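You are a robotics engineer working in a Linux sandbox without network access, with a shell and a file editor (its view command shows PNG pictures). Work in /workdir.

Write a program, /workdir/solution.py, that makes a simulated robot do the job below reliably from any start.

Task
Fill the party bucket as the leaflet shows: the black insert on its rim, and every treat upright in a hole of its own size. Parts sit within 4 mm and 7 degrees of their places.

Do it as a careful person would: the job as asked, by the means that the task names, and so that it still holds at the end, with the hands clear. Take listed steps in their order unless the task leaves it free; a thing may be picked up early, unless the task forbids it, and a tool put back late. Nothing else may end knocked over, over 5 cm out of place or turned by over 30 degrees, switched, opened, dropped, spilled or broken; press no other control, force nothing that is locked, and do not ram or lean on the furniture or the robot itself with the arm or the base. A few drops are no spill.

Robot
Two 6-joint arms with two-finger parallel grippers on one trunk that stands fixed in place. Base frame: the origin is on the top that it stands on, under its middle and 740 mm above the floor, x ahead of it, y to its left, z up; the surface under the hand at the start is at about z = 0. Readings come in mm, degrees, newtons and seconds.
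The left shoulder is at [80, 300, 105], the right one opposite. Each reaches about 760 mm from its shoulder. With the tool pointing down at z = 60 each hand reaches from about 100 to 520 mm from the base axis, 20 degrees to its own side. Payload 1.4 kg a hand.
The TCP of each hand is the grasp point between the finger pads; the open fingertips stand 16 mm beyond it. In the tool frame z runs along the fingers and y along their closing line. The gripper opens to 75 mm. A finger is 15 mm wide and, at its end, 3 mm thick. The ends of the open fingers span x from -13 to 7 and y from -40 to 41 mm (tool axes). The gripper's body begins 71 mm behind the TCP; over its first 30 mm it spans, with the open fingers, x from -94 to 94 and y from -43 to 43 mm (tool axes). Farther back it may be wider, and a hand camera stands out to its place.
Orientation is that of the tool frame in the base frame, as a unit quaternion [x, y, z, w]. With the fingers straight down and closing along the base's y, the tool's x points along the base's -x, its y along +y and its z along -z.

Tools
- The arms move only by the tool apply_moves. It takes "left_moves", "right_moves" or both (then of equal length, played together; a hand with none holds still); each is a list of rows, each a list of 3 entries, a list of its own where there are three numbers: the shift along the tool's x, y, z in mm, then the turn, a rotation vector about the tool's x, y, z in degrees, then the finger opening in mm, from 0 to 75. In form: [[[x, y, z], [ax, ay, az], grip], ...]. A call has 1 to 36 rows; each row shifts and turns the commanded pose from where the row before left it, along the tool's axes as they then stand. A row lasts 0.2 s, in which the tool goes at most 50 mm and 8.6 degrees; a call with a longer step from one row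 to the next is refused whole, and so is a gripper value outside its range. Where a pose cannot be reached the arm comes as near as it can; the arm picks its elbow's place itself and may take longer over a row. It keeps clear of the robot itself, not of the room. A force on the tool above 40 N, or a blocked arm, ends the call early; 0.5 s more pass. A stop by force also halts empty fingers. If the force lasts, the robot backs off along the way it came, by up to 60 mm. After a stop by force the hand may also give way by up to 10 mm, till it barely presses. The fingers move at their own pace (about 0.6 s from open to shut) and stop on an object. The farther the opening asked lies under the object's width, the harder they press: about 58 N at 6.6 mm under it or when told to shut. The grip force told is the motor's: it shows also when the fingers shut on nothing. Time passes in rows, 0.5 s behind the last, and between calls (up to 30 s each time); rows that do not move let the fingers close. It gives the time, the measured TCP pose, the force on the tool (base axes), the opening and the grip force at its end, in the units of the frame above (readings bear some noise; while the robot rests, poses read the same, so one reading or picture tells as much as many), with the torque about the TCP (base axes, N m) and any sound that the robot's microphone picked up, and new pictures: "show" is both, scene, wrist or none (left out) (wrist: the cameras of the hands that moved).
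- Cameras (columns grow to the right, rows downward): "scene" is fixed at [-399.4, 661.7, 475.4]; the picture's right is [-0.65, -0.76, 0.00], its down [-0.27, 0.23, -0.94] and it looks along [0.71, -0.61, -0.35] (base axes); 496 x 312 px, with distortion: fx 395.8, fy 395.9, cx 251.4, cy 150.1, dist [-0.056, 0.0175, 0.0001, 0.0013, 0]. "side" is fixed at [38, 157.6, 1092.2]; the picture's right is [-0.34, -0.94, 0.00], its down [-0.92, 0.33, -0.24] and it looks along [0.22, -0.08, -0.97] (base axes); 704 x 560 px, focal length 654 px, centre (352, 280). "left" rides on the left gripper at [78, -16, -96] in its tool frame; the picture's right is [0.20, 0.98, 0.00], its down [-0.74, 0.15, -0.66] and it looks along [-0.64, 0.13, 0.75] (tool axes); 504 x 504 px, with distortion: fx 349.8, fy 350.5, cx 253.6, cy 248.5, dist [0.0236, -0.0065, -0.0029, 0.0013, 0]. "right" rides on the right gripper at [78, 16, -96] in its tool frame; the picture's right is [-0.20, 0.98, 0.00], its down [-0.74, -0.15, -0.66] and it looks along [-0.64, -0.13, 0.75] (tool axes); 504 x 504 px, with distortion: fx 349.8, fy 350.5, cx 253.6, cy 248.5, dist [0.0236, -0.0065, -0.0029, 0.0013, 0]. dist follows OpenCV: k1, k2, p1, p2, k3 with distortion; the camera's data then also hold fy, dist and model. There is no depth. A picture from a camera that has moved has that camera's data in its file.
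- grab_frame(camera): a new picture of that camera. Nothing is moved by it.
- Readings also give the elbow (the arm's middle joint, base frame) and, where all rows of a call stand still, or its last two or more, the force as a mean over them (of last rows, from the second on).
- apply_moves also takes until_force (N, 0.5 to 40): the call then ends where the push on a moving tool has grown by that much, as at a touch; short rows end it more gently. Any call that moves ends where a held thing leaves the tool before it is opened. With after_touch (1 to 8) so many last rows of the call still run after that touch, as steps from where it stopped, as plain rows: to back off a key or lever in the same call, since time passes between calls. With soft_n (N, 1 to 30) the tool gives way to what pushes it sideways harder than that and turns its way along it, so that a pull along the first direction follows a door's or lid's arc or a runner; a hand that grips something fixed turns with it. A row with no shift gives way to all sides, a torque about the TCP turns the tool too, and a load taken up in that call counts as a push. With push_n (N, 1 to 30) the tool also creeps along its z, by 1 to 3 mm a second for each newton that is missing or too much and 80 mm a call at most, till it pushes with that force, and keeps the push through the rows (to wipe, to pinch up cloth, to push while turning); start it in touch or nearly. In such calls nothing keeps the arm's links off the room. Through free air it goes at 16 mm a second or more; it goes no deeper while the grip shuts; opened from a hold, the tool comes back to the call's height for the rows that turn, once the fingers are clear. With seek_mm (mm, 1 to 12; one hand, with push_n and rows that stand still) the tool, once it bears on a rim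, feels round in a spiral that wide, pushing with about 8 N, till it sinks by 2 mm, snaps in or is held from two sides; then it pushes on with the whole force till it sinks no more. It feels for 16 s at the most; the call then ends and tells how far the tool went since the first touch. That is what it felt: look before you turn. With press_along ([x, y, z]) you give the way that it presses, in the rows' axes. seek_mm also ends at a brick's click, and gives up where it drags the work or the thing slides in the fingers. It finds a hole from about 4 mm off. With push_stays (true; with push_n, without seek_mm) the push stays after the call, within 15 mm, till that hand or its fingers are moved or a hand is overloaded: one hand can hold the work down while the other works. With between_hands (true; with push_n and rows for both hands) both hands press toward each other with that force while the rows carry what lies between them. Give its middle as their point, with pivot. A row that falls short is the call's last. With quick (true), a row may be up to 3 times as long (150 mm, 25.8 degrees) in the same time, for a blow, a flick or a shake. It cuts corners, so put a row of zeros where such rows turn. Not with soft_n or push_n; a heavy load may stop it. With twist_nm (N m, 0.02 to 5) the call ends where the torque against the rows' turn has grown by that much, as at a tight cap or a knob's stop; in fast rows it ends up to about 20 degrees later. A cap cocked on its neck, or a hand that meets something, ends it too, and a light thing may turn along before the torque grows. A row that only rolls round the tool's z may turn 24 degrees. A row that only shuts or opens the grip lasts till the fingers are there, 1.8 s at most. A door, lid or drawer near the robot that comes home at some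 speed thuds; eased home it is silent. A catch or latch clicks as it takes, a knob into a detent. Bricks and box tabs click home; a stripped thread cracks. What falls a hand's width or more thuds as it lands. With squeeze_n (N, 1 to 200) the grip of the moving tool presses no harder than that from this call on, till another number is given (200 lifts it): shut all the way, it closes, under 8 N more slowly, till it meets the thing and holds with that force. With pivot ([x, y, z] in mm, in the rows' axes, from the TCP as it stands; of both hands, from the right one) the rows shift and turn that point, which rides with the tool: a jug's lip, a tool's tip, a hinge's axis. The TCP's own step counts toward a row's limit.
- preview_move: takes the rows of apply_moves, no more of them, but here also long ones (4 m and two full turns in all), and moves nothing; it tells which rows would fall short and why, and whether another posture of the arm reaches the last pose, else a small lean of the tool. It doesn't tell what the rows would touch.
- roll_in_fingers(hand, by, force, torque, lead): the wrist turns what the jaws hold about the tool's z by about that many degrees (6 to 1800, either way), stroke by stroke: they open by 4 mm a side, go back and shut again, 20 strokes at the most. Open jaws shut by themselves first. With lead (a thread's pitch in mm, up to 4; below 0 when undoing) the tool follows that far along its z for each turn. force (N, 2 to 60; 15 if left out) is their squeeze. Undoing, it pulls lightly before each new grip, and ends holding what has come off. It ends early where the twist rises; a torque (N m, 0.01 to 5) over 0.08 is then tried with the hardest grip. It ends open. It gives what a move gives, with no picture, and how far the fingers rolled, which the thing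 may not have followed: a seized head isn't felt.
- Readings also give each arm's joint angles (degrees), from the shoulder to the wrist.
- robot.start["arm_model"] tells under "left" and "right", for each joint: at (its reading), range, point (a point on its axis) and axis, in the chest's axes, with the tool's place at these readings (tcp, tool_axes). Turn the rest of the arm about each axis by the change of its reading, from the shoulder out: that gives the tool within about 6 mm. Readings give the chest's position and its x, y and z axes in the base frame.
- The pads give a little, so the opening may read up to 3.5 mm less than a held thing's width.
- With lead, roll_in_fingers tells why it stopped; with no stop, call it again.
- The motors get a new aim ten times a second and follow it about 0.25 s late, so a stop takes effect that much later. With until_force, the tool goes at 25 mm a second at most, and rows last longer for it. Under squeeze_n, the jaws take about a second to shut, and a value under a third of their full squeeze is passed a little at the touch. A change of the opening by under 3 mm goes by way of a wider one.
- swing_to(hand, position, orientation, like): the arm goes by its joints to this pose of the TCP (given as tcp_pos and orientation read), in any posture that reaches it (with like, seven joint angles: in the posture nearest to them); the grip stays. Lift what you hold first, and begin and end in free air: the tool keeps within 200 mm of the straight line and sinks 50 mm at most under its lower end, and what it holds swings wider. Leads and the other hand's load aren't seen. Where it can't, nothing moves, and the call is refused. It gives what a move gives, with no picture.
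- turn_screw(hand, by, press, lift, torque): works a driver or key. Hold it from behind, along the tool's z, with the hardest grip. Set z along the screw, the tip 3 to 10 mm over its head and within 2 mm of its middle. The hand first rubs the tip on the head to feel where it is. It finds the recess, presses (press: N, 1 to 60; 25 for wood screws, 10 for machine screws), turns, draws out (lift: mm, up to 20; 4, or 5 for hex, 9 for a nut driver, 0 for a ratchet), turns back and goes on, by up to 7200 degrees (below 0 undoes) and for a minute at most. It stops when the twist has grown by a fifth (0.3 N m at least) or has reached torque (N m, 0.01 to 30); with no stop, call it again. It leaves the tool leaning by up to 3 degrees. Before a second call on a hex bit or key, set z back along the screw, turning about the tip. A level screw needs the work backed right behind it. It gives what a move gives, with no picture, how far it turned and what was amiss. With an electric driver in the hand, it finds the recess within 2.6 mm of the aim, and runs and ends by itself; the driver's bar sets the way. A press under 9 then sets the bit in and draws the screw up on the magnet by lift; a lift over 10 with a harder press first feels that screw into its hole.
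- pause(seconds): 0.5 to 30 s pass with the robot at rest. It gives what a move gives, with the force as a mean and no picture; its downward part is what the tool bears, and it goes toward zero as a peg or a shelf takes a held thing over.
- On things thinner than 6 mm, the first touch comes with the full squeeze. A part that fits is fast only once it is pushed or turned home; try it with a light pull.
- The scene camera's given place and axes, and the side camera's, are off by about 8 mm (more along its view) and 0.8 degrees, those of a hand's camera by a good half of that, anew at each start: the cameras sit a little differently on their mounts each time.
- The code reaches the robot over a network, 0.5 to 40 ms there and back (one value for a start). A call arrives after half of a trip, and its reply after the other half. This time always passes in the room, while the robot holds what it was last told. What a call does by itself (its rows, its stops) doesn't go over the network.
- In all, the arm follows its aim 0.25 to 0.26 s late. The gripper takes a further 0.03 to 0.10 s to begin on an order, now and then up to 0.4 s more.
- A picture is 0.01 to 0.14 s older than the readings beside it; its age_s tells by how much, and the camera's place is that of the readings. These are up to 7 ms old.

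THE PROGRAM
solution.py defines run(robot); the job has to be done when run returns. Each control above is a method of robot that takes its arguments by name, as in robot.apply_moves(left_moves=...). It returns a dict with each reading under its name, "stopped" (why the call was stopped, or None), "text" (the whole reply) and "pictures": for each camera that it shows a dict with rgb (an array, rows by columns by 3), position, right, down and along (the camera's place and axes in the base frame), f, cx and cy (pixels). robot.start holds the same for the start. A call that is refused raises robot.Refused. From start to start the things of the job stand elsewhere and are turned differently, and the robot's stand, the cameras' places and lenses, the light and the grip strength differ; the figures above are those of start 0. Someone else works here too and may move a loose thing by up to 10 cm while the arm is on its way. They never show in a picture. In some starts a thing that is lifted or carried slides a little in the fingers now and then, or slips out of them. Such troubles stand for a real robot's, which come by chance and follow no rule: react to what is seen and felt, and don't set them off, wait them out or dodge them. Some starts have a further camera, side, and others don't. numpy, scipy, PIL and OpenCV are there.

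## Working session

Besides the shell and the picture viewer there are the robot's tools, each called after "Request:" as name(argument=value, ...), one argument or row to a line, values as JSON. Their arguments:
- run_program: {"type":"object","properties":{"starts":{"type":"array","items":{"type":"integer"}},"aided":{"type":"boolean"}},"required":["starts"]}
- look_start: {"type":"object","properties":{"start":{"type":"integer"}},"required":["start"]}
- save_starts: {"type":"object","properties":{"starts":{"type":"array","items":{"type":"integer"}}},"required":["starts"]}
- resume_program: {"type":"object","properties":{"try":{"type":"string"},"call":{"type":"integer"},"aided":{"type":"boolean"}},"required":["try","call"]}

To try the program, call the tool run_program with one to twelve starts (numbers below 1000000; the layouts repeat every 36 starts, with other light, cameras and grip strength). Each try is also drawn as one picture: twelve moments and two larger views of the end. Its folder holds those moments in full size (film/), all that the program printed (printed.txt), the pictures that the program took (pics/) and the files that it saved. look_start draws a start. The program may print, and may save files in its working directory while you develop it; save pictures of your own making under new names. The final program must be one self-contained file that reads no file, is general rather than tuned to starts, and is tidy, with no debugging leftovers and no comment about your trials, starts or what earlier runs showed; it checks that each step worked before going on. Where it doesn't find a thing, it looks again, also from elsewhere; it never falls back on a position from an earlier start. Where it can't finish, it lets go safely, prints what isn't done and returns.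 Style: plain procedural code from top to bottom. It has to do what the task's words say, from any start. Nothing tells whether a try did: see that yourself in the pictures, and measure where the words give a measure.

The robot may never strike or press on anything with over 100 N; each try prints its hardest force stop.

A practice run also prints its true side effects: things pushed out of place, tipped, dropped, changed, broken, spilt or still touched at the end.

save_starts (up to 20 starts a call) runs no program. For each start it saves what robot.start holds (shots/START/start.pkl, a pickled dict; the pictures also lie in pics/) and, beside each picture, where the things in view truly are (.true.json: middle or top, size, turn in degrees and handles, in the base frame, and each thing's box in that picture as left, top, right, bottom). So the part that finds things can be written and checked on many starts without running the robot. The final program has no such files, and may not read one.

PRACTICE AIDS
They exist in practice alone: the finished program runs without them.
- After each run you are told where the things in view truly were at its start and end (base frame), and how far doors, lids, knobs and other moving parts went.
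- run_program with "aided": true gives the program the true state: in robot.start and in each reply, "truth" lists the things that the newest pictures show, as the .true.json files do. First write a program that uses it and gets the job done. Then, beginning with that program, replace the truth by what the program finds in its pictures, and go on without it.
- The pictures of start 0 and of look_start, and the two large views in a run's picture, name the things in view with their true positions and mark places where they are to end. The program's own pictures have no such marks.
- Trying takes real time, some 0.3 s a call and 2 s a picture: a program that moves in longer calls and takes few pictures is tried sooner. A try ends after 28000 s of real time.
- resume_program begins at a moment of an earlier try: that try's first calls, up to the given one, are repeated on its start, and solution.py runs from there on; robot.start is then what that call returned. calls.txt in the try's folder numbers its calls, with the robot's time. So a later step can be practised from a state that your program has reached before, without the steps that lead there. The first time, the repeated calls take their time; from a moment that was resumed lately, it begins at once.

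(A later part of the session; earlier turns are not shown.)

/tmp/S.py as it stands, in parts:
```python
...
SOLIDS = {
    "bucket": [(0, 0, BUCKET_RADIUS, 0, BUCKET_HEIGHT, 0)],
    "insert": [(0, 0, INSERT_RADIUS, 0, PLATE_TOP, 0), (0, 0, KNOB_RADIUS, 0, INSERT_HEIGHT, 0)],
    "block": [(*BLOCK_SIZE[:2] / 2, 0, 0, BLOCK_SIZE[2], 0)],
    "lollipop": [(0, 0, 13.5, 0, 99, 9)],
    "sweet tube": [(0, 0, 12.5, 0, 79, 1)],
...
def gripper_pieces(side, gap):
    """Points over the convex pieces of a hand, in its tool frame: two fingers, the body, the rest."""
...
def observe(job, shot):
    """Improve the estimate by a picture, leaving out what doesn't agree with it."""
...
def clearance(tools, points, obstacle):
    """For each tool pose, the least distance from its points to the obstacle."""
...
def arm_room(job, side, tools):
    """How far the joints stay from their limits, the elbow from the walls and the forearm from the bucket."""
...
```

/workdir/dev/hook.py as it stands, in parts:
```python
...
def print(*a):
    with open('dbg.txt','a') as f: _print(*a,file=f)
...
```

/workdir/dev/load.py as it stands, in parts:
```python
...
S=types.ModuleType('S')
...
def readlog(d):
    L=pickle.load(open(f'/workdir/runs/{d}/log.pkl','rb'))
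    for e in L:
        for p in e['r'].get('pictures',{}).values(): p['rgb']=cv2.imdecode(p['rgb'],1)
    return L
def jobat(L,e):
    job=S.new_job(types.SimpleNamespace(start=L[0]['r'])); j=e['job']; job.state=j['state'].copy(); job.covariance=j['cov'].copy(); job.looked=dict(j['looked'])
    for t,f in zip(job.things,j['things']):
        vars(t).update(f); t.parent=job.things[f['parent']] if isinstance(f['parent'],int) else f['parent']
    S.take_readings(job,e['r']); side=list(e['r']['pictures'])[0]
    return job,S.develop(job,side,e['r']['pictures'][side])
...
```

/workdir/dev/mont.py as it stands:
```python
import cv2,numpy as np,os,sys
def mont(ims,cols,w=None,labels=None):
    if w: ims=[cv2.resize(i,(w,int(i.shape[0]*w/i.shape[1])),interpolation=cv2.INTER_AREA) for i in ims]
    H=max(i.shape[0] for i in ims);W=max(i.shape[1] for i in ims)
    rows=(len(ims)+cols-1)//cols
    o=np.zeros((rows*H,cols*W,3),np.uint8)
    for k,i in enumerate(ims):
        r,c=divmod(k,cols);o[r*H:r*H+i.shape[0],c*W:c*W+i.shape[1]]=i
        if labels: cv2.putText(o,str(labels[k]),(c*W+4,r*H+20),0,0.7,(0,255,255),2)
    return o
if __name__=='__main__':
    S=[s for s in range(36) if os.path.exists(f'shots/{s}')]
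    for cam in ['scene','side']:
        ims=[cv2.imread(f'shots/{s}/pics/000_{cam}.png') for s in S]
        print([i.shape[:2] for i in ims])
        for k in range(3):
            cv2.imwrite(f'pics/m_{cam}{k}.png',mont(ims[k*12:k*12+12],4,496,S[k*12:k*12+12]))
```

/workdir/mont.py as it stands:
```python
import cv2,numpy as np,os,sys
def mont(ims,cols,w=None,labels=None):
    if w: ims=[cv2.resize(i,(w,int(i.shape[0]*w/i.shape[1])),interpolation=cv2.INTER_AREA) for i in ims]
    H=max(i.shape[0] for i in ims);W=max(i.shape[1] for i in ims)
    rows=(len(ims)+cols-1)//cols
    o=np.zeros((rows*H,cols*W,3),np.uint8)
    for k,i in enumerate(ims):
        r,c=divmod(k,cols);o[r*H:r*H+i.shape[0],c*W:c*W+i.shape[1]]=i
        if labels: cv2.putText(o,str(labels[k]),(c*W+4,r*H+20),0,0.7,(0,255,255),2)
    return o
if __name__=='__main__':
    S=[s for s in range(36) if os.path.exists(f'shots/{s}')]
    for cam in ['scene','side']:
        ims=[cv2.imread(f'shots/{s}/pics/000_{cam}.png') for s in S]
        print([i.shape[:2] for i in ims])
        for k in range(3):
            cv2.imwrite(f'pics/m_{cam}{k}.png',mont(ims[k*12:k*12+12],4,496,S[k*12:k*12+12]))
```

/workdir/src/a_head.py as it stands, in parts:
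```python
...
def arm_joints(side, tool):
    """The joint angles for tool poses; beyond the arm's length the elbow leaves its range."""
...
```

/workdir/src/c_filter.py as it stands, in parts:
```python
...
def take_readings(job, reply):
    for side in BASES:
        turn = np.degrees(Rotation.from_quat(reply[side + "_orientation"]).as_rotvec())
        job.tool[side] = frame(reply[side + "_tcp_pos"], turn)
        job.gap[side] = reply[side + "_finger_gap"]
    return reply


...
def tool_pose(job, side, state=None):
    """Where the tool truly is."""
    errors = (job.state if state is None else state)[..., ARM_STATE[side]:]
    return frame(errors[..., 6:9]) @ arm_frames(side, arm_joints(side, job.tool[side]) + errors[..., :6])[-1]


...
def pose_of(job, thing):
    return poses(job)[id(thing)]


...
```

```bash
cd /workdir && cat src/g_plan.py src/h_task.py dev/hook.py
```

```text
# ---------------------------------------------------------------- choosing hands, holds and holes

LEANS, AZIMUTHS = np.arange(15, 51, 5.0), np.arange(0, 360, 7.5)
SPARE_OPENING = 7  # the fingers open by this much more than a thing's width
HOVER, DROP = 38, 5  # a thing is approached from this far above its place, and let go this far above it
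INSERT_SEAT = BUCKET_HEIGHT - PLUG_HEIGHT


def holds_for(kind):
    """Poses of the tool in the frame of a thing, one for each lean."""
    return frame((0, 0, GRIP_HEIGHT[kind])) @ leaning(LEANS) @ frame(-GRIP_POINT)


def stances(job, side, kind, place, holds, fixed, movable=()):
    """The tool poses round a place, by hold and azimuth, and their costs: among the fixed solids, then by each movable one."""
    tools = place @ spin(AZIMUTHS) @ holds[:, None]
    room = np.minimum(arm_room(job, side, tools), arm_room(job, side, raised(tools, max(HOVER + 5, CARRY_HEIGHT - place[2, 3]))))
    fine, points = room > 4, np.vstack(gripper_pieces(side, GRIP_WIDTH[kind] + SPARE_OPENING))
    near = [solid for solid in fixed if clearance(place[None], np.zeros((1, 3)), solid)[0] < 300]
    gaps = np.zeros((1 + len(movable),) + fine.shape)
    gaps[:, fine] = [least_clearance(tools[fine], points, near)] + [clearance(tools[fine], points, solid) for solid in movable]
    lean = np.degrees(np.arccos(-tools[..., 2, 2]))
    joints = arm_joints(side, tools)
    cost = (0.2 * np.maximum(9 - gaps, 0) + 0.05 * np.maximum(14 - room, 0) + np.abs(lean - 25) / 60
            + np.maximum(80 - joints[..., 2], 0) / 60 + np.abs(joints[..., 4:]).sum(-1) / 500)
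    return tools, np.where(gaps > 1.5, cost, np.inf)


def fixed_for(job, side, without):
    return obstacles(job, side, without, REST[other_side(side)]) + [floor_at(0)]


def plan_insert_pick(job):
    """The hand and the tool pose for taking the insert by its knob."""
    options, holds = [], holds_for("insert")
    for side in BASES:
        fixed = fixed_for(job, side, [job.insert])
        tools, picks = stances(job, side, "insert", pose_of(job, job.insert), holds, fixed)
        puts = stances(job, side, "insert", raised(pose_of(job, job.bucket), INSERT_SEAT + 8), holds, fixed)[1]
        costs = picks[0] + puts[0].min(1, keepdims=True)
        options.append((costs.min(), side, tools.reshape(-1, 4, 4)[costs.argmin()]))
    cost, side, tool = min(options, key=lambda option: option[0])
    if cost == np.inf:
        raise Trouble("no hand reaches both the insert and the bucket")
    return side, tool


def plan_insert_put(job, side):
    """The azimuth for setting down the insert, with its holes about square to the robot."""
    place = raised(pose_of(job, job.bucket), INSERT_SEAT + 8)
    costs = stances(job, side, "insert", place, hold_of(job, job.insert)[None], fixed_for(job, side, []))[1][0, 0]
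    if costs.min() == np.inf:
        raise Trouble("the hand doesn't reach the bucket")
    return AZIMUTHS[costs.argmin()]


def plan_treats(job, kind):
    """The first step of the cheapest series of transfers that brings all treats of a kind into the insert.

    Gives (side, treat, tool pose) to take a treat, or (holder, hole, azimuth) to put down the one in hand.
    """
    treats = [treat for treat in job.treats if treat.kind == kind and known(treat)]
    places = [(holder, number) for holder in (job.insert, job.block) for number in range(4)]
    feet = [pose_of(job, holder) @ holes_of(holder, kind)[number] for holder, number in places]
    filled = {places.index((treat.parent, treat.hole)): treat for treat in treats if treat.hole is not None}
    columns, picks, puts = [(foot, SOLIDS[kind][0]) for foot in feet], {}, {}
    for side in BASES:
        fixed = fixed_for(job, side, treats)
        for k, foot in enumerate(feet):
            picks[side, k] = stances(job, side, kind, foot, holds_for(kind), fixed, columns)
            puts[side, k] = stances(job, side, kind, raised(foot, DROP), holds_for(kind), fixed, columns)

    def among(costs, standing):
        return costs[[0] + [k + 1 for k in standing]].max(0)

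    start, order = frozenset(filled), itertools.count()
    queue, reached = [(0.0, next(order), start, None)], set()
    for treat in treats:
        if treat.parent in ("left", "right"):
            side, queue = treat.parent, []
            for k in set(range(8)) - start:
                costs = stances(job, side, kind, raised(feet[k], DROP), hold_of(job, treat)[None], fixed_for(job, side, treats), columns)[1]
                costs = among(costs, start)[0]
                heapq.heappush(queue, (costs.min() + 3 * (k > 3) + job.failed[side, places[k][0].kind, kind, places[k][1]], next(order), start | {k}, (*places[k], AZIMUTHS[costs.argmin()])))
    while queue and queue[0][0] < np.inf:
        cost, _, state, first = heapq.heappop(queue)
        if max(state) < 4:
            return first
        if state in reached:
            continue
        reached.add(state)
        for side, source, target in itertools.product(BASES, state, set(range(8)) - state):
            tools, costs = picks[side, source]
            standing = state - {source}
            costs = among(costs, standing) + among(puts[side, target][1], standing).min(1, keepdims=True)
            step = first or (side, filled[source], tools.reshape(-1, 4, 4)[costs.argmin()])
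            heapq.heappush(queue, (cost + 2 + costs.min(), next(order), standing | {target}, step))
    raise Trouble(f"no way to bring each {kind} into the insert")


# ---------------------------------------------------------------- taking and putting

def stand_off(job, side, hover):
    """A free pose behind and above the hover pose, from which the camera sees the same spot."""
    back = (hover[:3, :3] @ job.mount[side][:3, 3]) * (1, 1, 0)
    shifts = [far * back / norm(back) + (0, 0, up) for up, far in itertools.product((45, 25, 10, 0), (65, 40, 15))]
    tools = frame(shifts) @ hover
    gaps = least_clearance(tools, hand_points(job, side), obstacles(job, side) + [clutter(job)])
    worth = np.where(arm_room(job, side, tools) > 3, np.minimum(gaps, 15) - 0.3 * np.arange(len(tools)), -np.inf)
    return tools[worth.argmax()] if worth.max() > 0 else hover


def grip_place(job, thing):
    return pose_of(job, thing)[:3] @ (0, 0, GRIP_HEIGHT[thing.kind], 1)


def take(job, side, thing, tool):
    """Grip a thing with the tool at about this pose, and lift it."""
    offset, width = frame(-grip_place(job, thing)) @ tool, GRIP_WIDTH[thing.kind]

    def goal(height):
        return raised(frame(grip_place(job, thing)) @ offset, height)

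    rest(job, other_side(side))
    set_grip(job, side, width + SPARE_OPENING)
    travel(job, side, stand_off(job, side, goal(HOVER)))
    look(job, thing, side)
    travel(job, side, goal(HOVER))
    if is_missing(job, look(job, thing, side), thing):
        forget(job, thing)
        raise Trouble(f"a {thing.kind} isn't where it was")
    settle(job, side, goal(22), GRIP_POINT, 1.2)
    go(job, side, goal(10), 6)
    settle(job, side, goal(0), GRIP_POINT, 1.2)
    set_grip(job, side, 0, squeeze_n=200 if thing is job.insert else 30)
    if abs(job.gap[side] - width + 1.5) > 3.5:
        raise Trouble(f"the fingers missed the {thing.kind}")
    loosen(job, root_of(thing), NUDGED)
    take_over(job, side, thing)
    rise(job, side, 26, 6)
    rise(job, side, CARRY_HEIGHT - pose_of(job, thing)[2, 3])


def take_over(job, side, thing):
    """Count a thing as held: in the middle between the fingers, with its y axis along their closing line."""
    pose = inv(tool_pose(job, side)) @ pose_of(job, thing)
    pivot = frame((0, 0, GRIP_HEIGHT[thing.kind]))
    pose = pose @ pivot
    pose[1, 3] = 0
    if thing is not job.insert:
        pose = pose @ spin(np.degrees(np.arctan2(-pose[1, 0], pose[1, 1])))
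    assume(job, thing, side, pose @ inv(pivot), IN_FINGERS if thing is not job.insert else (1.5, 1.5, 1.5, 2, 2, 2), GRIP_HEIGHT[thing.kind])


def put_treat(job, side, holder, number, azimuth):
    treat = held_by(job, side)
    hole = holes_of(holder, treat.kind)[number]
    depth = (PLATE_TOP if holder is job.insert else BLOCK_SIZE[2]) - hole[2, 3]

    def goal(height):
        return pose_of(job, holder) @ raised(hole, height) @ spin(azimuth) @ hold_of(job, treat)

    def foot():
        return inv(hold_of(job, treat))[:3, 3]

    def miss():
        return (inv(pose_of(job, holder) @ hole) @ pose_of(job, treat))[:3, 3]

    watcher = other_side(side)
    rest(job, watcher)
    travel(job, side, stand_off(job, side, goal(HOVER)))
    look(job, holder, side)
    travel(job, side, goal(HOVER))
    eyes = [watcher, side] if go_to_view(job, watcher, pose_of(job, treat)[:3, 3], 260) else [side]
    refit_held(job, look(job, holder, *eyes), treat)
    settle(job, side, goal(depth + 6), foot(), 1.5)
    refit_held(job, look(job, holder, *eyes), treat)
    settle(job, side, goal(depth + 3), foot(), 0.7)
    print('above', miss())
    go(job, side, goal(depth - 11), 4)
    print('in', miss())
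    if miss()[2] > depth - 6:
        job.failed[side, holder.kind, treat.kind, number] += 1
        loosen(job, treat, IN_FINGERS, GRIP_HEIGHT[treat.kind])
        loosen(job, root_of(holder), NUDGED)
        raise Trouble(f"the {treat.kind} didn't enter its hole")
    go(job, side, goal(DROP), 4)
    loosen(job, root_of(holder), NUDGED)
    look(job, holder, *eyes)
    print('down', miss())
    if miss()[2] > depth - 8 or norm(miss()[:2]) > 4:
        raise Trouble(f"the {treat.kind} isn't in its hole")
    seat(job, treat, holder, number, LET_GO)
    set_grip(job, side, GRIP_WIDTH[treat.kind] + SPARE_OPENING)
    rise(job, side, HOVER, 8)
    if is_missing(job, look(job, holder, *eyes), treat):
        forget(job, treat)
        raise Trouble(f"the {treat.kind} hasn't stayed in its hole")


def put_insert(job, side):
    """Set the insert on the rim. It hides the bucket from its own hand, so the other hand watches."""
    insert, bucket, watcher = job.insert, job.bucket, other_side(side)
    azimuth = plan_insert_put(job, side)

    def goal(height):
        return raised(pose_of(job, bucket), INSERT_SEAT + height) @ spin(azimuth) @ hold_of(job, insert)

    def seating():
        return inv(raised(pose_of(job, bucket), INSERT_SEAT)) @ pose_of(job, insert)

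    refit_held(job, look(job, insert, side), insert)
    rest(job, watcher)
    travel(job, side, goal(PLUG_HEIGHT + 20))
    if not go_to_view(job, watcher, pose_of(job, bucket)[:3, 3] + (0, 0, 110), 320):
        raise Trouble("no view of the bucket")
    for height, tolerance in ((PLUG_HEIGHT + 9, 1.5), (PLUG_HEIGHT + 4, 0.8)):
        look(job, bucket, watcher)
        settle(job, side, goal(height), inv(hold_of(job, insert))[:3, 3], tolerance)
        print('above', seating()[:3, 3], turn_of(seating()))
    go(job, side, goal(PLUG_HEIGHT - 8), 4)
    print('in', seating()[:3, 3], turn_of(seating()))
    if seating()[2, 3] > PLUG_HEIGHT - 4:
        raise Trouble("the insert didn't enter the bucket")
    go(job, side, goal(1), 4)
    loosen(job, bucket, NUDGED)
    look(job, bucket, watcher)
    print('down', seating()[:3, 3], turn_of(seating()))
    if seating()[2, 3] > 8 or norm(seating()[:2, 3]) > 5:
        raise Trouble("the insert isn't in the bucket's mouth")
    assume(job, insert, bucket, frame((0, 0, INSERT_SEAT), turn_of(seating()) * (0, 0, 1)), (1.5, 1.5, 2, 1, 1, 1))
    set_grip(job, side, GRIP_WIDTH["insert"] + SPARE_OPENING)
    rise(job, side, HOVER, 8)
    look(job, bucket, watcher, side)
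    print('seated', job.state[insert.state])


# ---------------------------------------------------------------- the job

def next_step(job):
    """Do the next thing that is to be done, if there is one."""
    holding = next((side for side in BASES if held_by(job, side) is not None), None)
    missing = [treat for treat in job.treats if treat.parent is not job.insert]
    if not all(map(known, (job.bucket, job.insert, job.block))):
        search(job)
    elif job.insert.parent in ("left", "right"):
        put_insert(job, holding)
    elif job.insert.parent is not job.bucket:
        side, tool = plan_insert_pick(job)
        take(job, side, job.insert, tool)
    elif holding:
        put_treat(job, holding, *plan_treats(job, held_by(job, holding).kind))
    elif missing:
        take(job, *plan_treats(job, missing[0].kind))
    else:
        return False
    return True


def run(robot):
    job = new_job(robot)
    for side in BASES:
        shot = develop(job, side, robot.start["pictures"][side])
        adopt(job, fit(job, shot, [SimpleNamespace(kind="fingers")], FAR + (2, 2)))
        above = tool_pose(job, side) @ spin(-18, (0, 1, 0))
        above[2, 3] = 195
        go(job, side, above)
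    for _ in range(8):
        try:
            while next_step(job):
                pass
            break
        except Trouble as trouble:
            print(trouble)
            if 'left the' in str(trouble):
                for side in BASES:
                    take_shot(job, side)
                return
            for side in BASES:
                if held_by(job, side) is None and job.grip[side] == 0:
                    set_grip(job, side, max(job.gap[side], 27) + SPARE_OPENING)
                if tool_pose(job, side)[2, 3] < 300:
                    rise(job, side, 40)
    for side in BASES:
        rest(job, side)


# ---- development logging
import pickle as _pk, time as _tm, traceback as _tb, copy as _cp
np.set_printoptions(precision=2,suppress=True,linewidth=190)
_LOG=[]; _JOB=[]; _print=print
def print(*a):
    with open('dbg.txt','a') as f: _print(*a,file=f)
class _Spy:
    def __init__(s,r): s.r=r; s.start=r.start; s.Refused=r.Refused; s.n=0; s.last=r.start; s.keep('start',{},r.start)
    def keep(s,name,kw,r):
        q=dict(r); q['pictures']={k:{**p,'rgb':cv2.imencode('.png',p['rgb'])[1]} for k,p in r.get('pictures',{}).items()}
        _LOG.append(dict(name=name,kw=kw,r=q,n=s.n,by=[f.name for f in _tb.extract_stack()[-9:-2]]))
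        if _JOB and q['pictures']:
            j=_JOB[0]; ids={id(t):k for k,t in enumerate(j.things)}
            _LOG[-1]['job']=dict(state=j.state.copy(),cov=j.covariance.copy(),looked=dict(j.looked),things=[{**vars(t),'parent':ids.get(id(t.parent),t.parent)} for t in j.things])
    def __getattr__(s,name):
        def f(**kw):
            r=getattr(s.r,name)(**kw); s.n+=1; s.last=r; s.keep(name,kw,r)
            if r.get('stopped') or 'out of reach' in r['text']: print(f'  [{s.n}] STOP',r.get('stopped'),[l[-75:] for l in r['text'].splitlines() if 'out of reach' in l])
            return r
        return f
_new_job,_run,_fit=new_job,run,fit
def new_job(robot):
    _JOB.append(_new_job(robot)); return _JOB[0]
def fit(job,shot,things,*a,**k):
    r=_fit(job,shot,things,*a,**k)
    if _tb.extract_stack()[-2].name not in('locate','support') or (not a and agrees(things)): print(f'  [{job.robot.n}] {shot.side[0]} fit',' '.join(f"{t.kind[:3]}{t.seen.count}:{t.seen.share:.2f}"+(f'/{t.seen.holes:.2f}' if t.seen.holes else '') for t in things if t.seen.count and (t.kind not in TREATS or t.parent in('left','right') or t.seen.share<.5)),f's={r.surprise:.1f}')
    return r
def _traced(name):
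    f=globals()[name]
    def g(job,*a):
        print(f'[{job.robot.n}] t={job.robot.last["t"]:.0f} {name}',*[x.kind+str(x.hole if x.hole is not None else '') if isinstance(x,SimpleNamespace) else (x[:3,3],'lean',round(np.degrees(np.arccos(-x[2,2]))),arm_joints(a[0],x).round()) if np.ndim(x)==2 else x for x in a])
        return f(job,*a)
    globals()[name]=g
for _n in ('search','take','put_treat','put_insert'): _traced(_n)
_refit=refit_held
def refit_held(job,shots,thing):
    a=hold_of(job,thing); _refit(job,shots,thing); d=a@inv(hold_of(job,thing)); 
    if norm(d[:3,3])>.01: print('  REFIT',job.robot.n,thing.kind,d[:3,3],turn_of(d),thing.seen.count,round(thing.seen.share,2))
def run(robot):
    t=_tm.time(); c=_tm.process_time(); spy=_Spy(robot)
    try: _run(spy)
    except Exception: print(_tb.format_exc()); _print(_tb.format_exc()[-500:])
    finally:
        _pk.dump(_LOG,open('log.pkl','wb')); print('calls',spy.n,'t',spy.last['t'],'real',round(_tm.time()-t),'cpu',round(_tm.process_time()-c))
```

```bash
cd /workdir && ls runs | tail -8 && cat dev/sm.sh dev/tr.py dev/see.py dev/load.py dev/crop.py && sed -n 1,60p runs/018_start10/dbg.txt
```

```text
014_start0
015_start0
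016_start0
017_start0
018_start0
018_start10
018_start17
018_start5
# sm.sh run : short story of a try
grep -v " fit " /workdir/runs/$1/dbg.txt | sed 's/(array(\[[^]]*\]), .lean., \([0-9]*\), array.*/L\1/; s/\.\([0-9]\)[0-9]/.\1/g; s/  */ /g' | cut -c1-150 | awk '{ if ($0 ~ /^(above|in |down|seated)/ || $0 ~ /put_/) printf " | %s", $0; else printf "\n%s", $0 }'; echo
# tr.py run from to name : truth of named things per call
from load import *
L=readlog(sys.argv[1]); last=None
for e in L[int(sys.argv[2]):int(sys.argv[3])+1]:
    s='left' if 'left_moves' in e['kw'] else 'right'; r=e['r']
    tr=[(tuple(int(v) for v in t['centre']),t['tilt']) for t in r.get('truth',[]) if any(n in t['name'] for n in sys.argv[4:])]
    print(e['n'],'%.1f'%r['t'],s[0],e['by'][-3],r[s+'_finger_gap'],r[s+'_wrist_force'],[t for t in tr if last is None or t not in last]); last=tr
# see.py run n1 n2 ... : overlays (after observe) of the pictures of these calls
from load import *
import os
L=readlog(sys.argv[1]); ims=[]; lab=[]; K=float(os.environ.get('K',1.5))
for n in sys.argv[2:]:
    raw=n.endswith('r'); pre=n.endswith('p'); n=int(n.rstrip('rp')); e=[e for e in L if e['n']==n and 'job' in e][0]; job,sh=jobat(L,e)
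    T=[t for t in job.things if S.known(t)]
    if T and not raw and not pre: r=S.fit(job,sh,T); S.adopt(job,r); print(n,agree(r,T))
    ims.append(overlay(job,sh,[] if raw else T,K)); lab.append(n)
cv2.imwrite('/tmp/v.png',mont(ims,min(len(ims),int(2000/504/K+.1)),None,lab))
import sys,glob,types; sys.path.insert(0,'/workdir/dev')
import numpy as np, cv2, pickle
np.set_printoptions(precision=2,suppress=True,linewidth=190)
from mont import mont
S=types.ModuleType('S')
SRC=''.join(open(f).read() for f in sorted(glob.glob('/workdir/src/*.py')))
open('/tmp/S.py','w').write(SRC)
exec(compile(SRC,'/tmp/S.py','exec'),S.__dict__)
def overlay(job,shot,things,k=2,gamma=.75,flip=True):
    im=cv2.resize(cv2.cvtColor(shot.lens['rgb'],cv2.COLOR_RGB2BGR),None,fx=k,fy=k,interpolation=cv2.INTER_CUBIC); im=(255*(im/255.)**gamma).astype(np.uint8)
    f=S.poses(job); C=S.inv(f[shot.side]@S.mount_pose(job,shot.side)); sa={a:C@b for a,b in f.items()}
    for t in things:
        if isinstance(t,str): e=S.finger_edges(job,shot); T=sa[shot.side]
        elif S.known(t): e=S.visible_edges(job,shot,t,sa); T=sa[id(t)]
        else: continue
        if len(e.points)==0: continue
        o,st=S.measure(shot,e,T,2); u=S.project(shot,S.moved(T,e.points))
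        for p,a,b in zip(u,o,st): cv2.circle(im,(int(round((p[0]+.5)*k-.5)),int(round((p[1]+.5)*k-.5))),1,(0,255,0) if b and abs(a)<1.3 else (0,0,255) if b else (255,128,0),-1)
    return cv2.rotate(im,cv2.ROTATE_180) if flip else im
def agree(r,T): return ' '.join(f'{t.kind[:3]}{t.seen.count}:{t.seen.share:.2f}'+(f'/{t.seen.holes:.2f}' if t.seen.holes else '') for t in T if t.seen.count)+f' s={r.surprise:.1f}'
def readlog(d):
    L=pickle.load(open(f'/workdir/runs/{d}/log.pkl','rb'))
    for e in L:
        for p in e['r'].get('pictures',{}).values(): p['rgb']=cv2.imdecode(p['rgb'],1)
    return L
def jobat(L,e):
    job=S.new_job(types.SimpleNamespace(start=L[0]['r'])); j=e['job']; job.state=j['state'].copy(); job.covariance=j['cov'].copy(); job.looked=dict(j['looked'])
    for t,f in zip(job.things,j['things']):
        vars(t).update(f); t.parent=job.things[f['parent']] if isinstance(f['parent'],int) else f['parent']
    S.take_readings(job,e['r']); side=list(e['r']['pictures'])[0]
    return job,S.develop(job,side,e['r']['pictures'][side])
def shots(L): return [e for e in L if 'job' in e]
# crop.py run n:k ... : zoomed crops round thing k (raw above, overlay below); env K zoom, R half size, H height in the thing
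from load import *
import os
L=readlog(sys.argv[1]); ims=[]; lab=[]; K=int(os.environ.get('K',3)); R=int(os.environ.get('R',80))
for a in sys.argv[2:]:
    n,k=map(int,a.split(':')); e=[e for e in L if e['n']==n and 'job' in e][0]; job,sh=jobat(L,e)
    T=[t for t in job.things if S.known(t)]; r=S.fit(job,sh,T); S.adopt(job,r); t=job.things[k]; print(n,agree(r,[t]))
    u=S.project(sh,S.moved(S.inv(S.camera_pose(job,sh.side))@S.pose_of(job,t),np.array([[0,0,S.SOLIDS[t.kind][0][4]*float(os.environ.get('H',.65))]])))[0]
    for TT in ([],T):
        im=overlay(job,sh,TT,K,flip=False); im=cv2.getRectSubPix(im,(2*R*K,2*R*K),(u[0]*K,u[1]*K)); ims.append(cv2.rotate(im,cv2.ROTATE_180)); lab.append(n)
ims=ims[::2]+ims[1::2]; lab=lab[::2]+lab[1::2]
cv2.imwrite('/tmp/v.png',mont(ims,len(ims)//2,None,lab))
  [0] l fit fin141:0.77 s=1.7
  [1] r fit fin139:0.99 s=2.2
[2] t=3 search
  [5] l fit buc153:0.95 s=1.1
  [8] r fit buc38:0.66 s=0.4
  [8] r fit blo149:0.95 s=3.4
  [11] l fit  s=0.0
  [11] l fit ins234:0.86/0.95 s=1.0
[11] t=32 take left insert (array([240.95, 361.6 ,  46.78]), 'lean', 25, array([ 15., -30., 145.,  42.,  11.,  24.]))
  [15] l fit ins383:0.98/1.00 s=2.5
  [18] l fit ins418:1.00/1.00 s=1.4
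[24] t=50 put_insert left
  [25] l fit ins480:0.88/0.98 s=0.3
  [29] r fit buc59:0.59 ins305:0.15/0.17 blo25:1.00 s=3.0
  [29] r fit buc60:0.32 blo25:1.00 s=2.6
  [29] r fit blo25:1.00 s=2.5
the bucket isn't where it was
[31] t=63 search
  [33] r fit ins248:0.11/0.16 blo81:0.88 s=3.3
  [33] r fit blo81:0.89 s=2.7
  [33] r fit buc144:0.95 s=0.6
[33] t=66 put_insert left
  [34] l fit ins470:0.96/0.97 s=0.1
  [38] r fit buc64:0.72 ins180:0.09/0.10 blo55:0.95 s=1.8
  [38] r fit buc63:0.73 blo55:0.95 s=1.5
above [ 0.05  0.89 33.3 ] [ -0.06   0.2  -82.06]
  [40] r fit buc64:0.78 ins173:0.12/0.10 blo52:0.96 s=1.4
  [40] r fit buc64:0.77 blo52:0.96 s=0.9
above [ 0.1  -0.18 29.62] [ -0.06  -0.41 -82.54]
in [-0.18 -0.08 25.21] [  0.09  -1.56 -82.57]
the insert didn't enter the bucket
[43] t=84 put_insert left
  [44] l fit ins483:0.99/0.97 s=0.3
  [48] r fit buc122:0.98 ins248:0.11/0.19 blo75:0.89 s=2.4
  [48] r fit buc122:0.98 blo74:0.91 s=2.0
above [-0.87  0.17 33.87] [  0.03   0.3  -82.24]
  [50] r fit buc121:0.98 ins242:0.13/0.20 blo75:0.88 s=1.3
  [50] r fit buc122:0.98 blo75:0.88 s=1.0
above [ 0.02  0.47 28.13] [  0.32   0.16 -82.68]
in [ 0.87  0.13 25.24] [  0.08  -1.22 -82.7 ]
the insert didn't enter the bucket
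[54] t=101 put_insert left
  [55] l fit ins482:0.94/0.97 s=0.2
  [59] r fit buc138:0.98 ins328:0.16/0.20 blo49:0.90 s=1.9
  [59] r fit buc138:0.98 blo49:0.90 s=1.2
above [-0.44 -0.05 32.49] [  0.16   0.35 -82.33]
  [61] r fit buc138:0.97 ins321:0.16/0.18 blo49:0.92 s=2.3
  [61] r fit buc138:0.98 blo49:0.92 s=0.6
above [ 0.12  0.55 28.21] [ -0.11  -0.23 -82.41]
in [ 0.68 -1.33 25.3 ] [ -0.26  -1.76 -82.57]
the insert didn't enter the bucket
[65] t=117 put_insert left
  [66] l fit ins483:0.93/0.96 s=0.6
  [70] r fit buc136:0.96 ins328:0.10/0.21 blo76:0.80 s=1.9
  [70] r fit buc136:0.96 blo76:0.80 s=1.7
above [-0.44 -0.48 34.96] [  0.16   0.34 -82.6 ]
  [72] r fit buc135:0.97 ins313:0.11/0.19 blo76:0.80 s=1.6
  [72] r fit buc135:0.97 blo76:0.80 s=1.1
above [-0.    0.45 28.48] [  0.12  -0.2  -82.43]
in [ 0.25  0.72 25.24] [ -0.02  -1.41 -82.39]
```

```bash
cd /workdir/dev && export OMP_NUM_THREADS=1 OPENBLAS_NUM_THREADS=1 && K=1.3 python see.py 018_start10 29p 48p 50p && python tr.py 018_start10 44 53 insert bucket
```

```text
44 84.7 l look 18.4 [-0.1, -0.1, -1.2] [((241, 76, 72), 0), ((268, 93, 199), 2)]
45 89.3 r travel 74.9 [-0.4, 1.0, -3.1] []
46 90.0 l travel 18.4 [-1.5, 0.9, -3.0] [((267, 92, 186), 2)]
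47 93.6 r travel 74.9 [0.1, 0.1, -1.0] []
48 94.3 r look 74.9 [0.1, -0.3, -0.1] []
49 95.8 l settle 18.4 [0.8, -1.0, -0.1] [((266, 94, 176), 2)]
50 96.5 r look 74.9 [-0.2, -0.7, 0.7] []
51 97.8 l settle 18.4 [0.2, -1.1, -0.5] [((267, 94, 171), 2)]
52 99.0 l put_insert 18.4 [0.8, 0.3, 6.1] [((242, 75, 72), 0), ((267, 94, 168), 2)]
53 100.1 l rise 18.4 [0.2, -0.2, -2.4] [((268, 94, 200), 2)]
```

View /tmp/v.png

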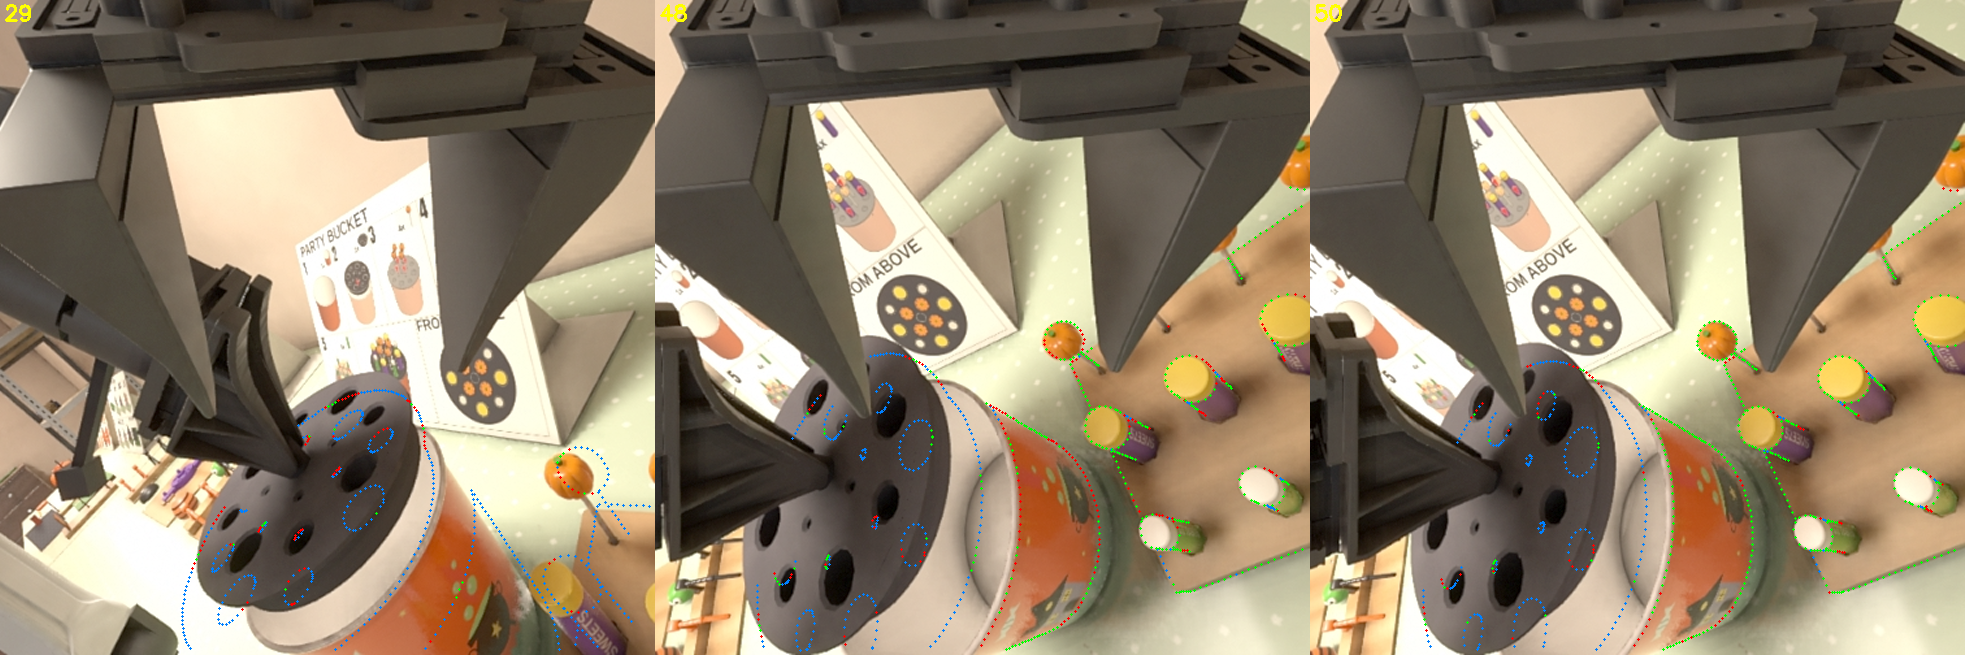

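```bash
cd /workdir/dev && export OMP_NUM_THREADS=1 OPENBLAS_NUM_THREADS=1 && sh sm.sh 018_start0 | tail -22 | cut -c1-260; grep -n "^\[33\|^\[34\|^\[35\|^\[36\|^\[37\|^\[38" ../runs/018_start0/dbg.txt | head
```

```text
[2] t=3 search
[11] t=29 take left insert L25 | [25] t=46 put_insert left | above [-0.5 0.7 34.5] [ -0.2 -0.0 -37.5 ] | above [-0.1 0.1 28.2] [ -0.1 -0.0 -37.3] | in [-0.2 0.2 14.5] [ 0.4 0.2 -37.8] | down [ 0.2 -0.4 0.7] [ 0.2 -0.0 -37.8 ] | seated [ 0.5 -0.3 -1.0 -0.2 0.0 
[43] t=69 take left lollipop1 L35 | [56] t=89 put_treat left insert 0 322.5 | above [-0.0 -0.5 25.3] | in [0.2 0.4 8.4] | down [-0.1 0.5 5.7]
[81] t=119 take left lollipop0 L30 | [95] t=138 put_treat left insert 1 240.0 | above [ 0.1 -0.3 25.8] | in [-0.8 0.3 11.2] | down [ 0.3 -0.8 4.9]
[116] t=167 take right lollipop3 L40 | [130] t=188 put_treat right insert 3 135.0 | above [-1.0 0.4 23.5] | in [ 0.1 -0.6 11.0] | down [ 0.1 -0.7 5.6]
[155] t=219 take left lollipop2 L40 | [168] t=242 put_treat left insert 2 180.0 | above [ 0.4 0.3 26.5] | in [-0.3 0.6 10.3] | down [-0.2 -0.7 5.2]
[187] t=269 take left sweet tube2 L35 | [203] t=294 put_treat left insert 2 187.5 | above [ 0.3 0.2 24.2] | in [ 0.3 -0.5 11.9] | down [ 0.6 -0.3 7.0]
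[222] t=321 take left sweet tube1 L30 | [236] t=342 put_treat left insert 1 307.5 | above [-0.2 0.2 25.2] | in [ 0.6 -0.8 10.7] | down [ 1.1 -0.3 4.9]
[256] t=373 take left sweet tube0 L30 | [271] t=395 put_treat left insert 0 0.0 | above [ 0.5 0.2 25.3] | in [ 0.2 0.1 12.9] | down [0.4 0.7 3.3]
[294] t=424 take right sweet tube3 L35 | [306] t=444 put_treat right insert 3 180.0 | above [ 0.0 0.2 25.9] | in [0.0 0.4 9.6] | down [ 0.2 -0.2 6.2]
[325] t=469 take right bubble tube0 L40 | [337] t=488 put_treat right insert 3 157.5 | above [-0.1 0.8 24.6] | in [-0.1 0.1 19.5]
the bubble tube didn't enter its hole | [355] t=512 put_treat right insert 3 165.0 | above [ 0.1 0.0 26.1] | in [-0.3 1.8 19.3 ]
the bubble tube didn't enter its hole | [370] t=535 put_treat right insert 2 195.0 | above [ 0.2 0.3 24.3] | in [0.1 0.1 8.5] | down [ 1.1 -0.2 4.2]
[396] t=570 take right bubble tube1 L40 | [409] t=590 put_treat right insert 3 165.0 | above [ 0.3 0.1 25.1] | in [-0.0 1.2 19.1]
the bubble tube didn't enter its hole | [424] t=611 put_treat right insert 3 172.5 | above [-0.5 -0.1 26.1] | in [-0.6 -0.1 20.0]
the bubble tube didn't enter its hole | [440] t=635 put_treat right insert 3 172.5 | above [-0.1 -0.2 25.2] | in [-0.4 -0.4 20.3]
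the bubble tube didn't enter its hole | [458] t=661 put_treat right insert 3 172.5 | above [-0.6 -0.9 22.0] | in [-1.1 -0.3 20.5]
the bubble tube didn't enter its hole | [478] t=688 put_treat right block 0 157.5
no free way for the right hand | [483] t=708 put_treat right block 0 157.5
no free way for the right hand
calls 486 t 724.7 real 706 cpu 136
170:[337] t=488 put_treat right insert 3 157.5
179:[355] t=512 put_treat right insert 3 165.0
188:[370] t=535 put_treat right insert 2 195.0
```

```bash
cd /workdir/dev && export OMP_NUM_THREADS=1 OPENBLAS_NUM_THREADS=1 && python - <<'E'
from load import *
L=readlog('018_start0')
for e in L[424:441]:
    s='left' if 'left_moves' in e['kw'] else 'right'; r=e['r']
    print(e['n'],s[0],e['by'][-3],r[s+'_wrist_force'],'job' in e,[(t['name'][:8],t['centre'],t['tilt']) for t in r.get('truth',[]) if 'insert' in t['name'] or ('bubble' in t['name'] and t['centre'][2]>170)])
print(L[430]['r']['truth'][1])
E
grep "^  \[4[23][0-9]\]" ../runs/018_start0/dbg.txt
```

```text
424 r rise [-2.7, -2.0, -2.5] False [('treat in', [362.0, 119.0, 144.0], 0), ('bubble t', [368.0, 58.0, 214.0], 1)]
425 l travel [-0.3, 0.0, -2.2] False [('treat in', [362.0, 119.0, 144.0], 0), ('bubble t', [368.0, 58.0, 214.0], 1)]
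426 r travel [4.5, 2.2, 3.6] False [('treat in', [362.0, 119.0, 144.0], 0), ('bubble t', [358.0, -3.0, 222.0], 0)]
427 r look [0.5, 0.2, 0.9] True [('treat in', [362.0, 119.0, 144.0], 0), ('bubble t', [358.0, -3.0, 222.0], 0)]
428 r travel [-2.3, -1.2, -2.4] False [('treat in', [362.0, 119.0, 144.0], 0), ('bubble t', [372.0, 52.0, 203.0], 2)]
429 l travel [0.1, 0.2, 0.5] False [('treat in', [362.0, 119.0, 144.0], 0), ('bubble t', [372.0, 52.0, 203.0], 2)]
430 l look [0.3, 0.3, 0.0] True [('treat in', [362.0, 119.0, 144.0], 0), ('bubble t', [372.0, 52.0, 203.0], 2)]
431 r look [-1.0, -1.6, -1.0] True [('treat in', [362.0, 119.0, 144.0], 0), ('bubble t', [372.0, 52.0, 203.0], 2)]
432 r settle [-0.1, -0.3, 0.7] False [('treat in', [362.0, 119.0, 144.0], 0), ('bubble t', [371.0, 57.0, 191.0], 1)]
433 l look [0.5, -0.8, 0.6] True [('treat in', [362.0, 119.0, 144.0], 0), ('bubble t', [371.0, 57.0, 191.0], 1)]
434 r look [-0.2, -0.5, 0.0] True [('treat in', [362.0, 119.0, 144.0], 0), ('bubble t', [371.0, 57.0, 191.0], 1)]
435 r settle [-0.5, -0.6, -0.3] False [('treat in', [362.0, 119.0, 144.0], 0), ('bubble t', [372.0, 57.0, 185.0], 1)]
436 r settle [-0.6, -0.9, -0.8] False [('treat in', [362.0, 119.0, 144.0], 0), ('bubble t', [370.0, 58.0, 186.0], 0)]
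437 r settle [-2.1, -2.3, -1.9] False [('treat in', [362.0, 119.0, 144.0], 0), ('bubble t', [369.0, 59.0, 187.0], 1)]
438 r put_treat [4.6, 1.0, 5.6] False [('treat in', [362.0, 119.0, 144.0], 0), ('bubble t', [369.0, 58.0, 181.0], 1)]
439 l rise [-2.2, -1.6, -3.2] False [('treat in', [362.0, 119.0, 144.0], 0), ('bubble t', [369.0, 58.0, 181.0], 1)]
440 r rise [-4.3, -2.5, -3.4] False [('treat in', [362.0, 119.0, 144.0], 0), ('bubble t', [370.0, 59.0, 213.0], 1)]
{'name': 'treat insert', 'centre': [362.0, 119.0, 144.0], 'size': [178.0, 178.0, 49.0], 'yaw': -128.0, 'tilt': 0, 'foot_top_z': [120.0, 169.0]}
  [427] r fit buc70:0.97 ins147:0.93/0.87 swe10:0.20 bub92:0.93 s=2.1
  [431] l fit buc33:0.73 ins188:0.90/0.55 blo45:1.00 bub43:1.00 s=3.1
  [431] r fit buc8:1.00 ins207:0.86/0.84 swe14:0.21 bub92:0.87 s=2.4
  [434] l fit buc31:0.68 ins184:0.89/0.51 blo46:1.00 bub34:0.94 s=2.0
  [434] r fit buc12:1.00 ins209:0.87/0.85 swe10:0.40 bub92:0.97 s=1.9
```

```bash
cd /workdir/dev && export OMP_NUM_THREADS=1 OPENBLAS_NUM_THREADS=1 && K=1.9 python see.py 018_start0 433 434 && python - <<'E'
from load import *
L=readlog('018_start0')
print([(t['name'][:8],t['centre'],t['tilt']) for t in L[438]['r']['truth'] if t['centre'][2]>140])
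e=L[434]; job,sh=jobat(L,e); S.observe(job,sh); S.take_readings(job,L[438]['r'])
tool=S.tool_pose(job,'right'); print(tool, S.arm_joints('right',tool), job.gap)
P=S.gripper_pieces('right',job.gap['right'])
for t in job.things:
    if t.parent is job.insert or t is job.insert or t is job.bucket:
        print(t.kind,t.hole,S.pose_of(job,t)[:3,3],[round(float(S.clearance(tool[None],p,(S.pose_of(job,t),S.SOLIDS[t.kind][0]))[0]),1) for p in P])
print(S.arm_room(job,'right',tool[None]))
E
```

```text
433 buc32:0.69 ins185:0.89/0.49 blo46:1.00 lol44:0.98 lol25:0.68 lol54:1.00 lol36:0.89 swe37:0.84 swe22:0.68 swe13:1.00 swe66:0.89 bub57:1.00 bub34:0.97 s=2.0
434 buc11:1.00 ins211:0.85/0.84 lol19:0.89 lol49:0.90 lol35:0.77 swe89:0.69 swe10:0.40 swe22:0.86 swe98:0.78 bub42:0.83 bub92:0.95 s=1.2
[('treat in', [362.0, 119.0, 144.0], 0), ('sweet tu', [410.0, 83.0, 163.0], 0), ('sweet tu', [399.0, 167.0, 163.0], 0), ('sweet tu', [315.0, 157.0, 163.0], 0), ('sweet tu', [326.0, 72.0, 163.0], 0), ('bubble t', [300.0, 112.0, 161.0], 0), ('bubble t', [369.0, 58.0, 181.0], 1), ('pumpkin ', [359.0, 150.0, 173.0], 3), ('pumpkin ', [389.0, 122.0, 173.0], 3), ('pumpkin ', [332.0, 114.0, 173.0], 3), ('pumpkin ', [365.0, 92.0, 173.0], 3)]
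[[ -0.01  -1.     0.01 372.95]
 [ -0.75   0.01   0.66  52.83]
 [ -0.66  -0.    -0.75 212.84]
 [  0.     0.     0.     1.  ]] [41.54 27.96 54.36 67.   29.16 39.53] {'left': 32.1, 'right': 15.8}
bucket None [364.59 117.57  -0.32] [53.2, 53.5, 107.4, 127.4]
insert None [366.17 116.68 119.63] [50.0, 50.2, 103.8, 123.3]
lollipop 1 [363.21 146.35 124.64] [67.0, 69.0, 104.9, 180.7]
lollipop 0 [395.05 120.18 124.17] [43.8, 37.6, 85.1, 154.5]
lollipop 2 [338.24 114.26 124.73] [35.1, 48.3, 78.6, 149.4]
lollipop 3 [369.44  87.13 124.18] [9.0, 12.1, 66.9, 129.4]
sweet tube 0 [413.35  78.95 123.58] [38.6, 20.7, 72.9, 136.6]
sweet tube 1 [402.98 163.4  124.08] [91.0, 85.7, 127.6, 203.3]
sweet tube 2 [319.13 154.39 125.06] [83.3, 93.1, 120.2, 198.2]
sweet tube 3 [328.54  69.09 124.57] [20.4, 39.1, 63.9, 121.2]
bubble tube 2 [303.47 109.73 125.17] [62.4, 78.5, 98.8, 167.9]
[23.53]
```

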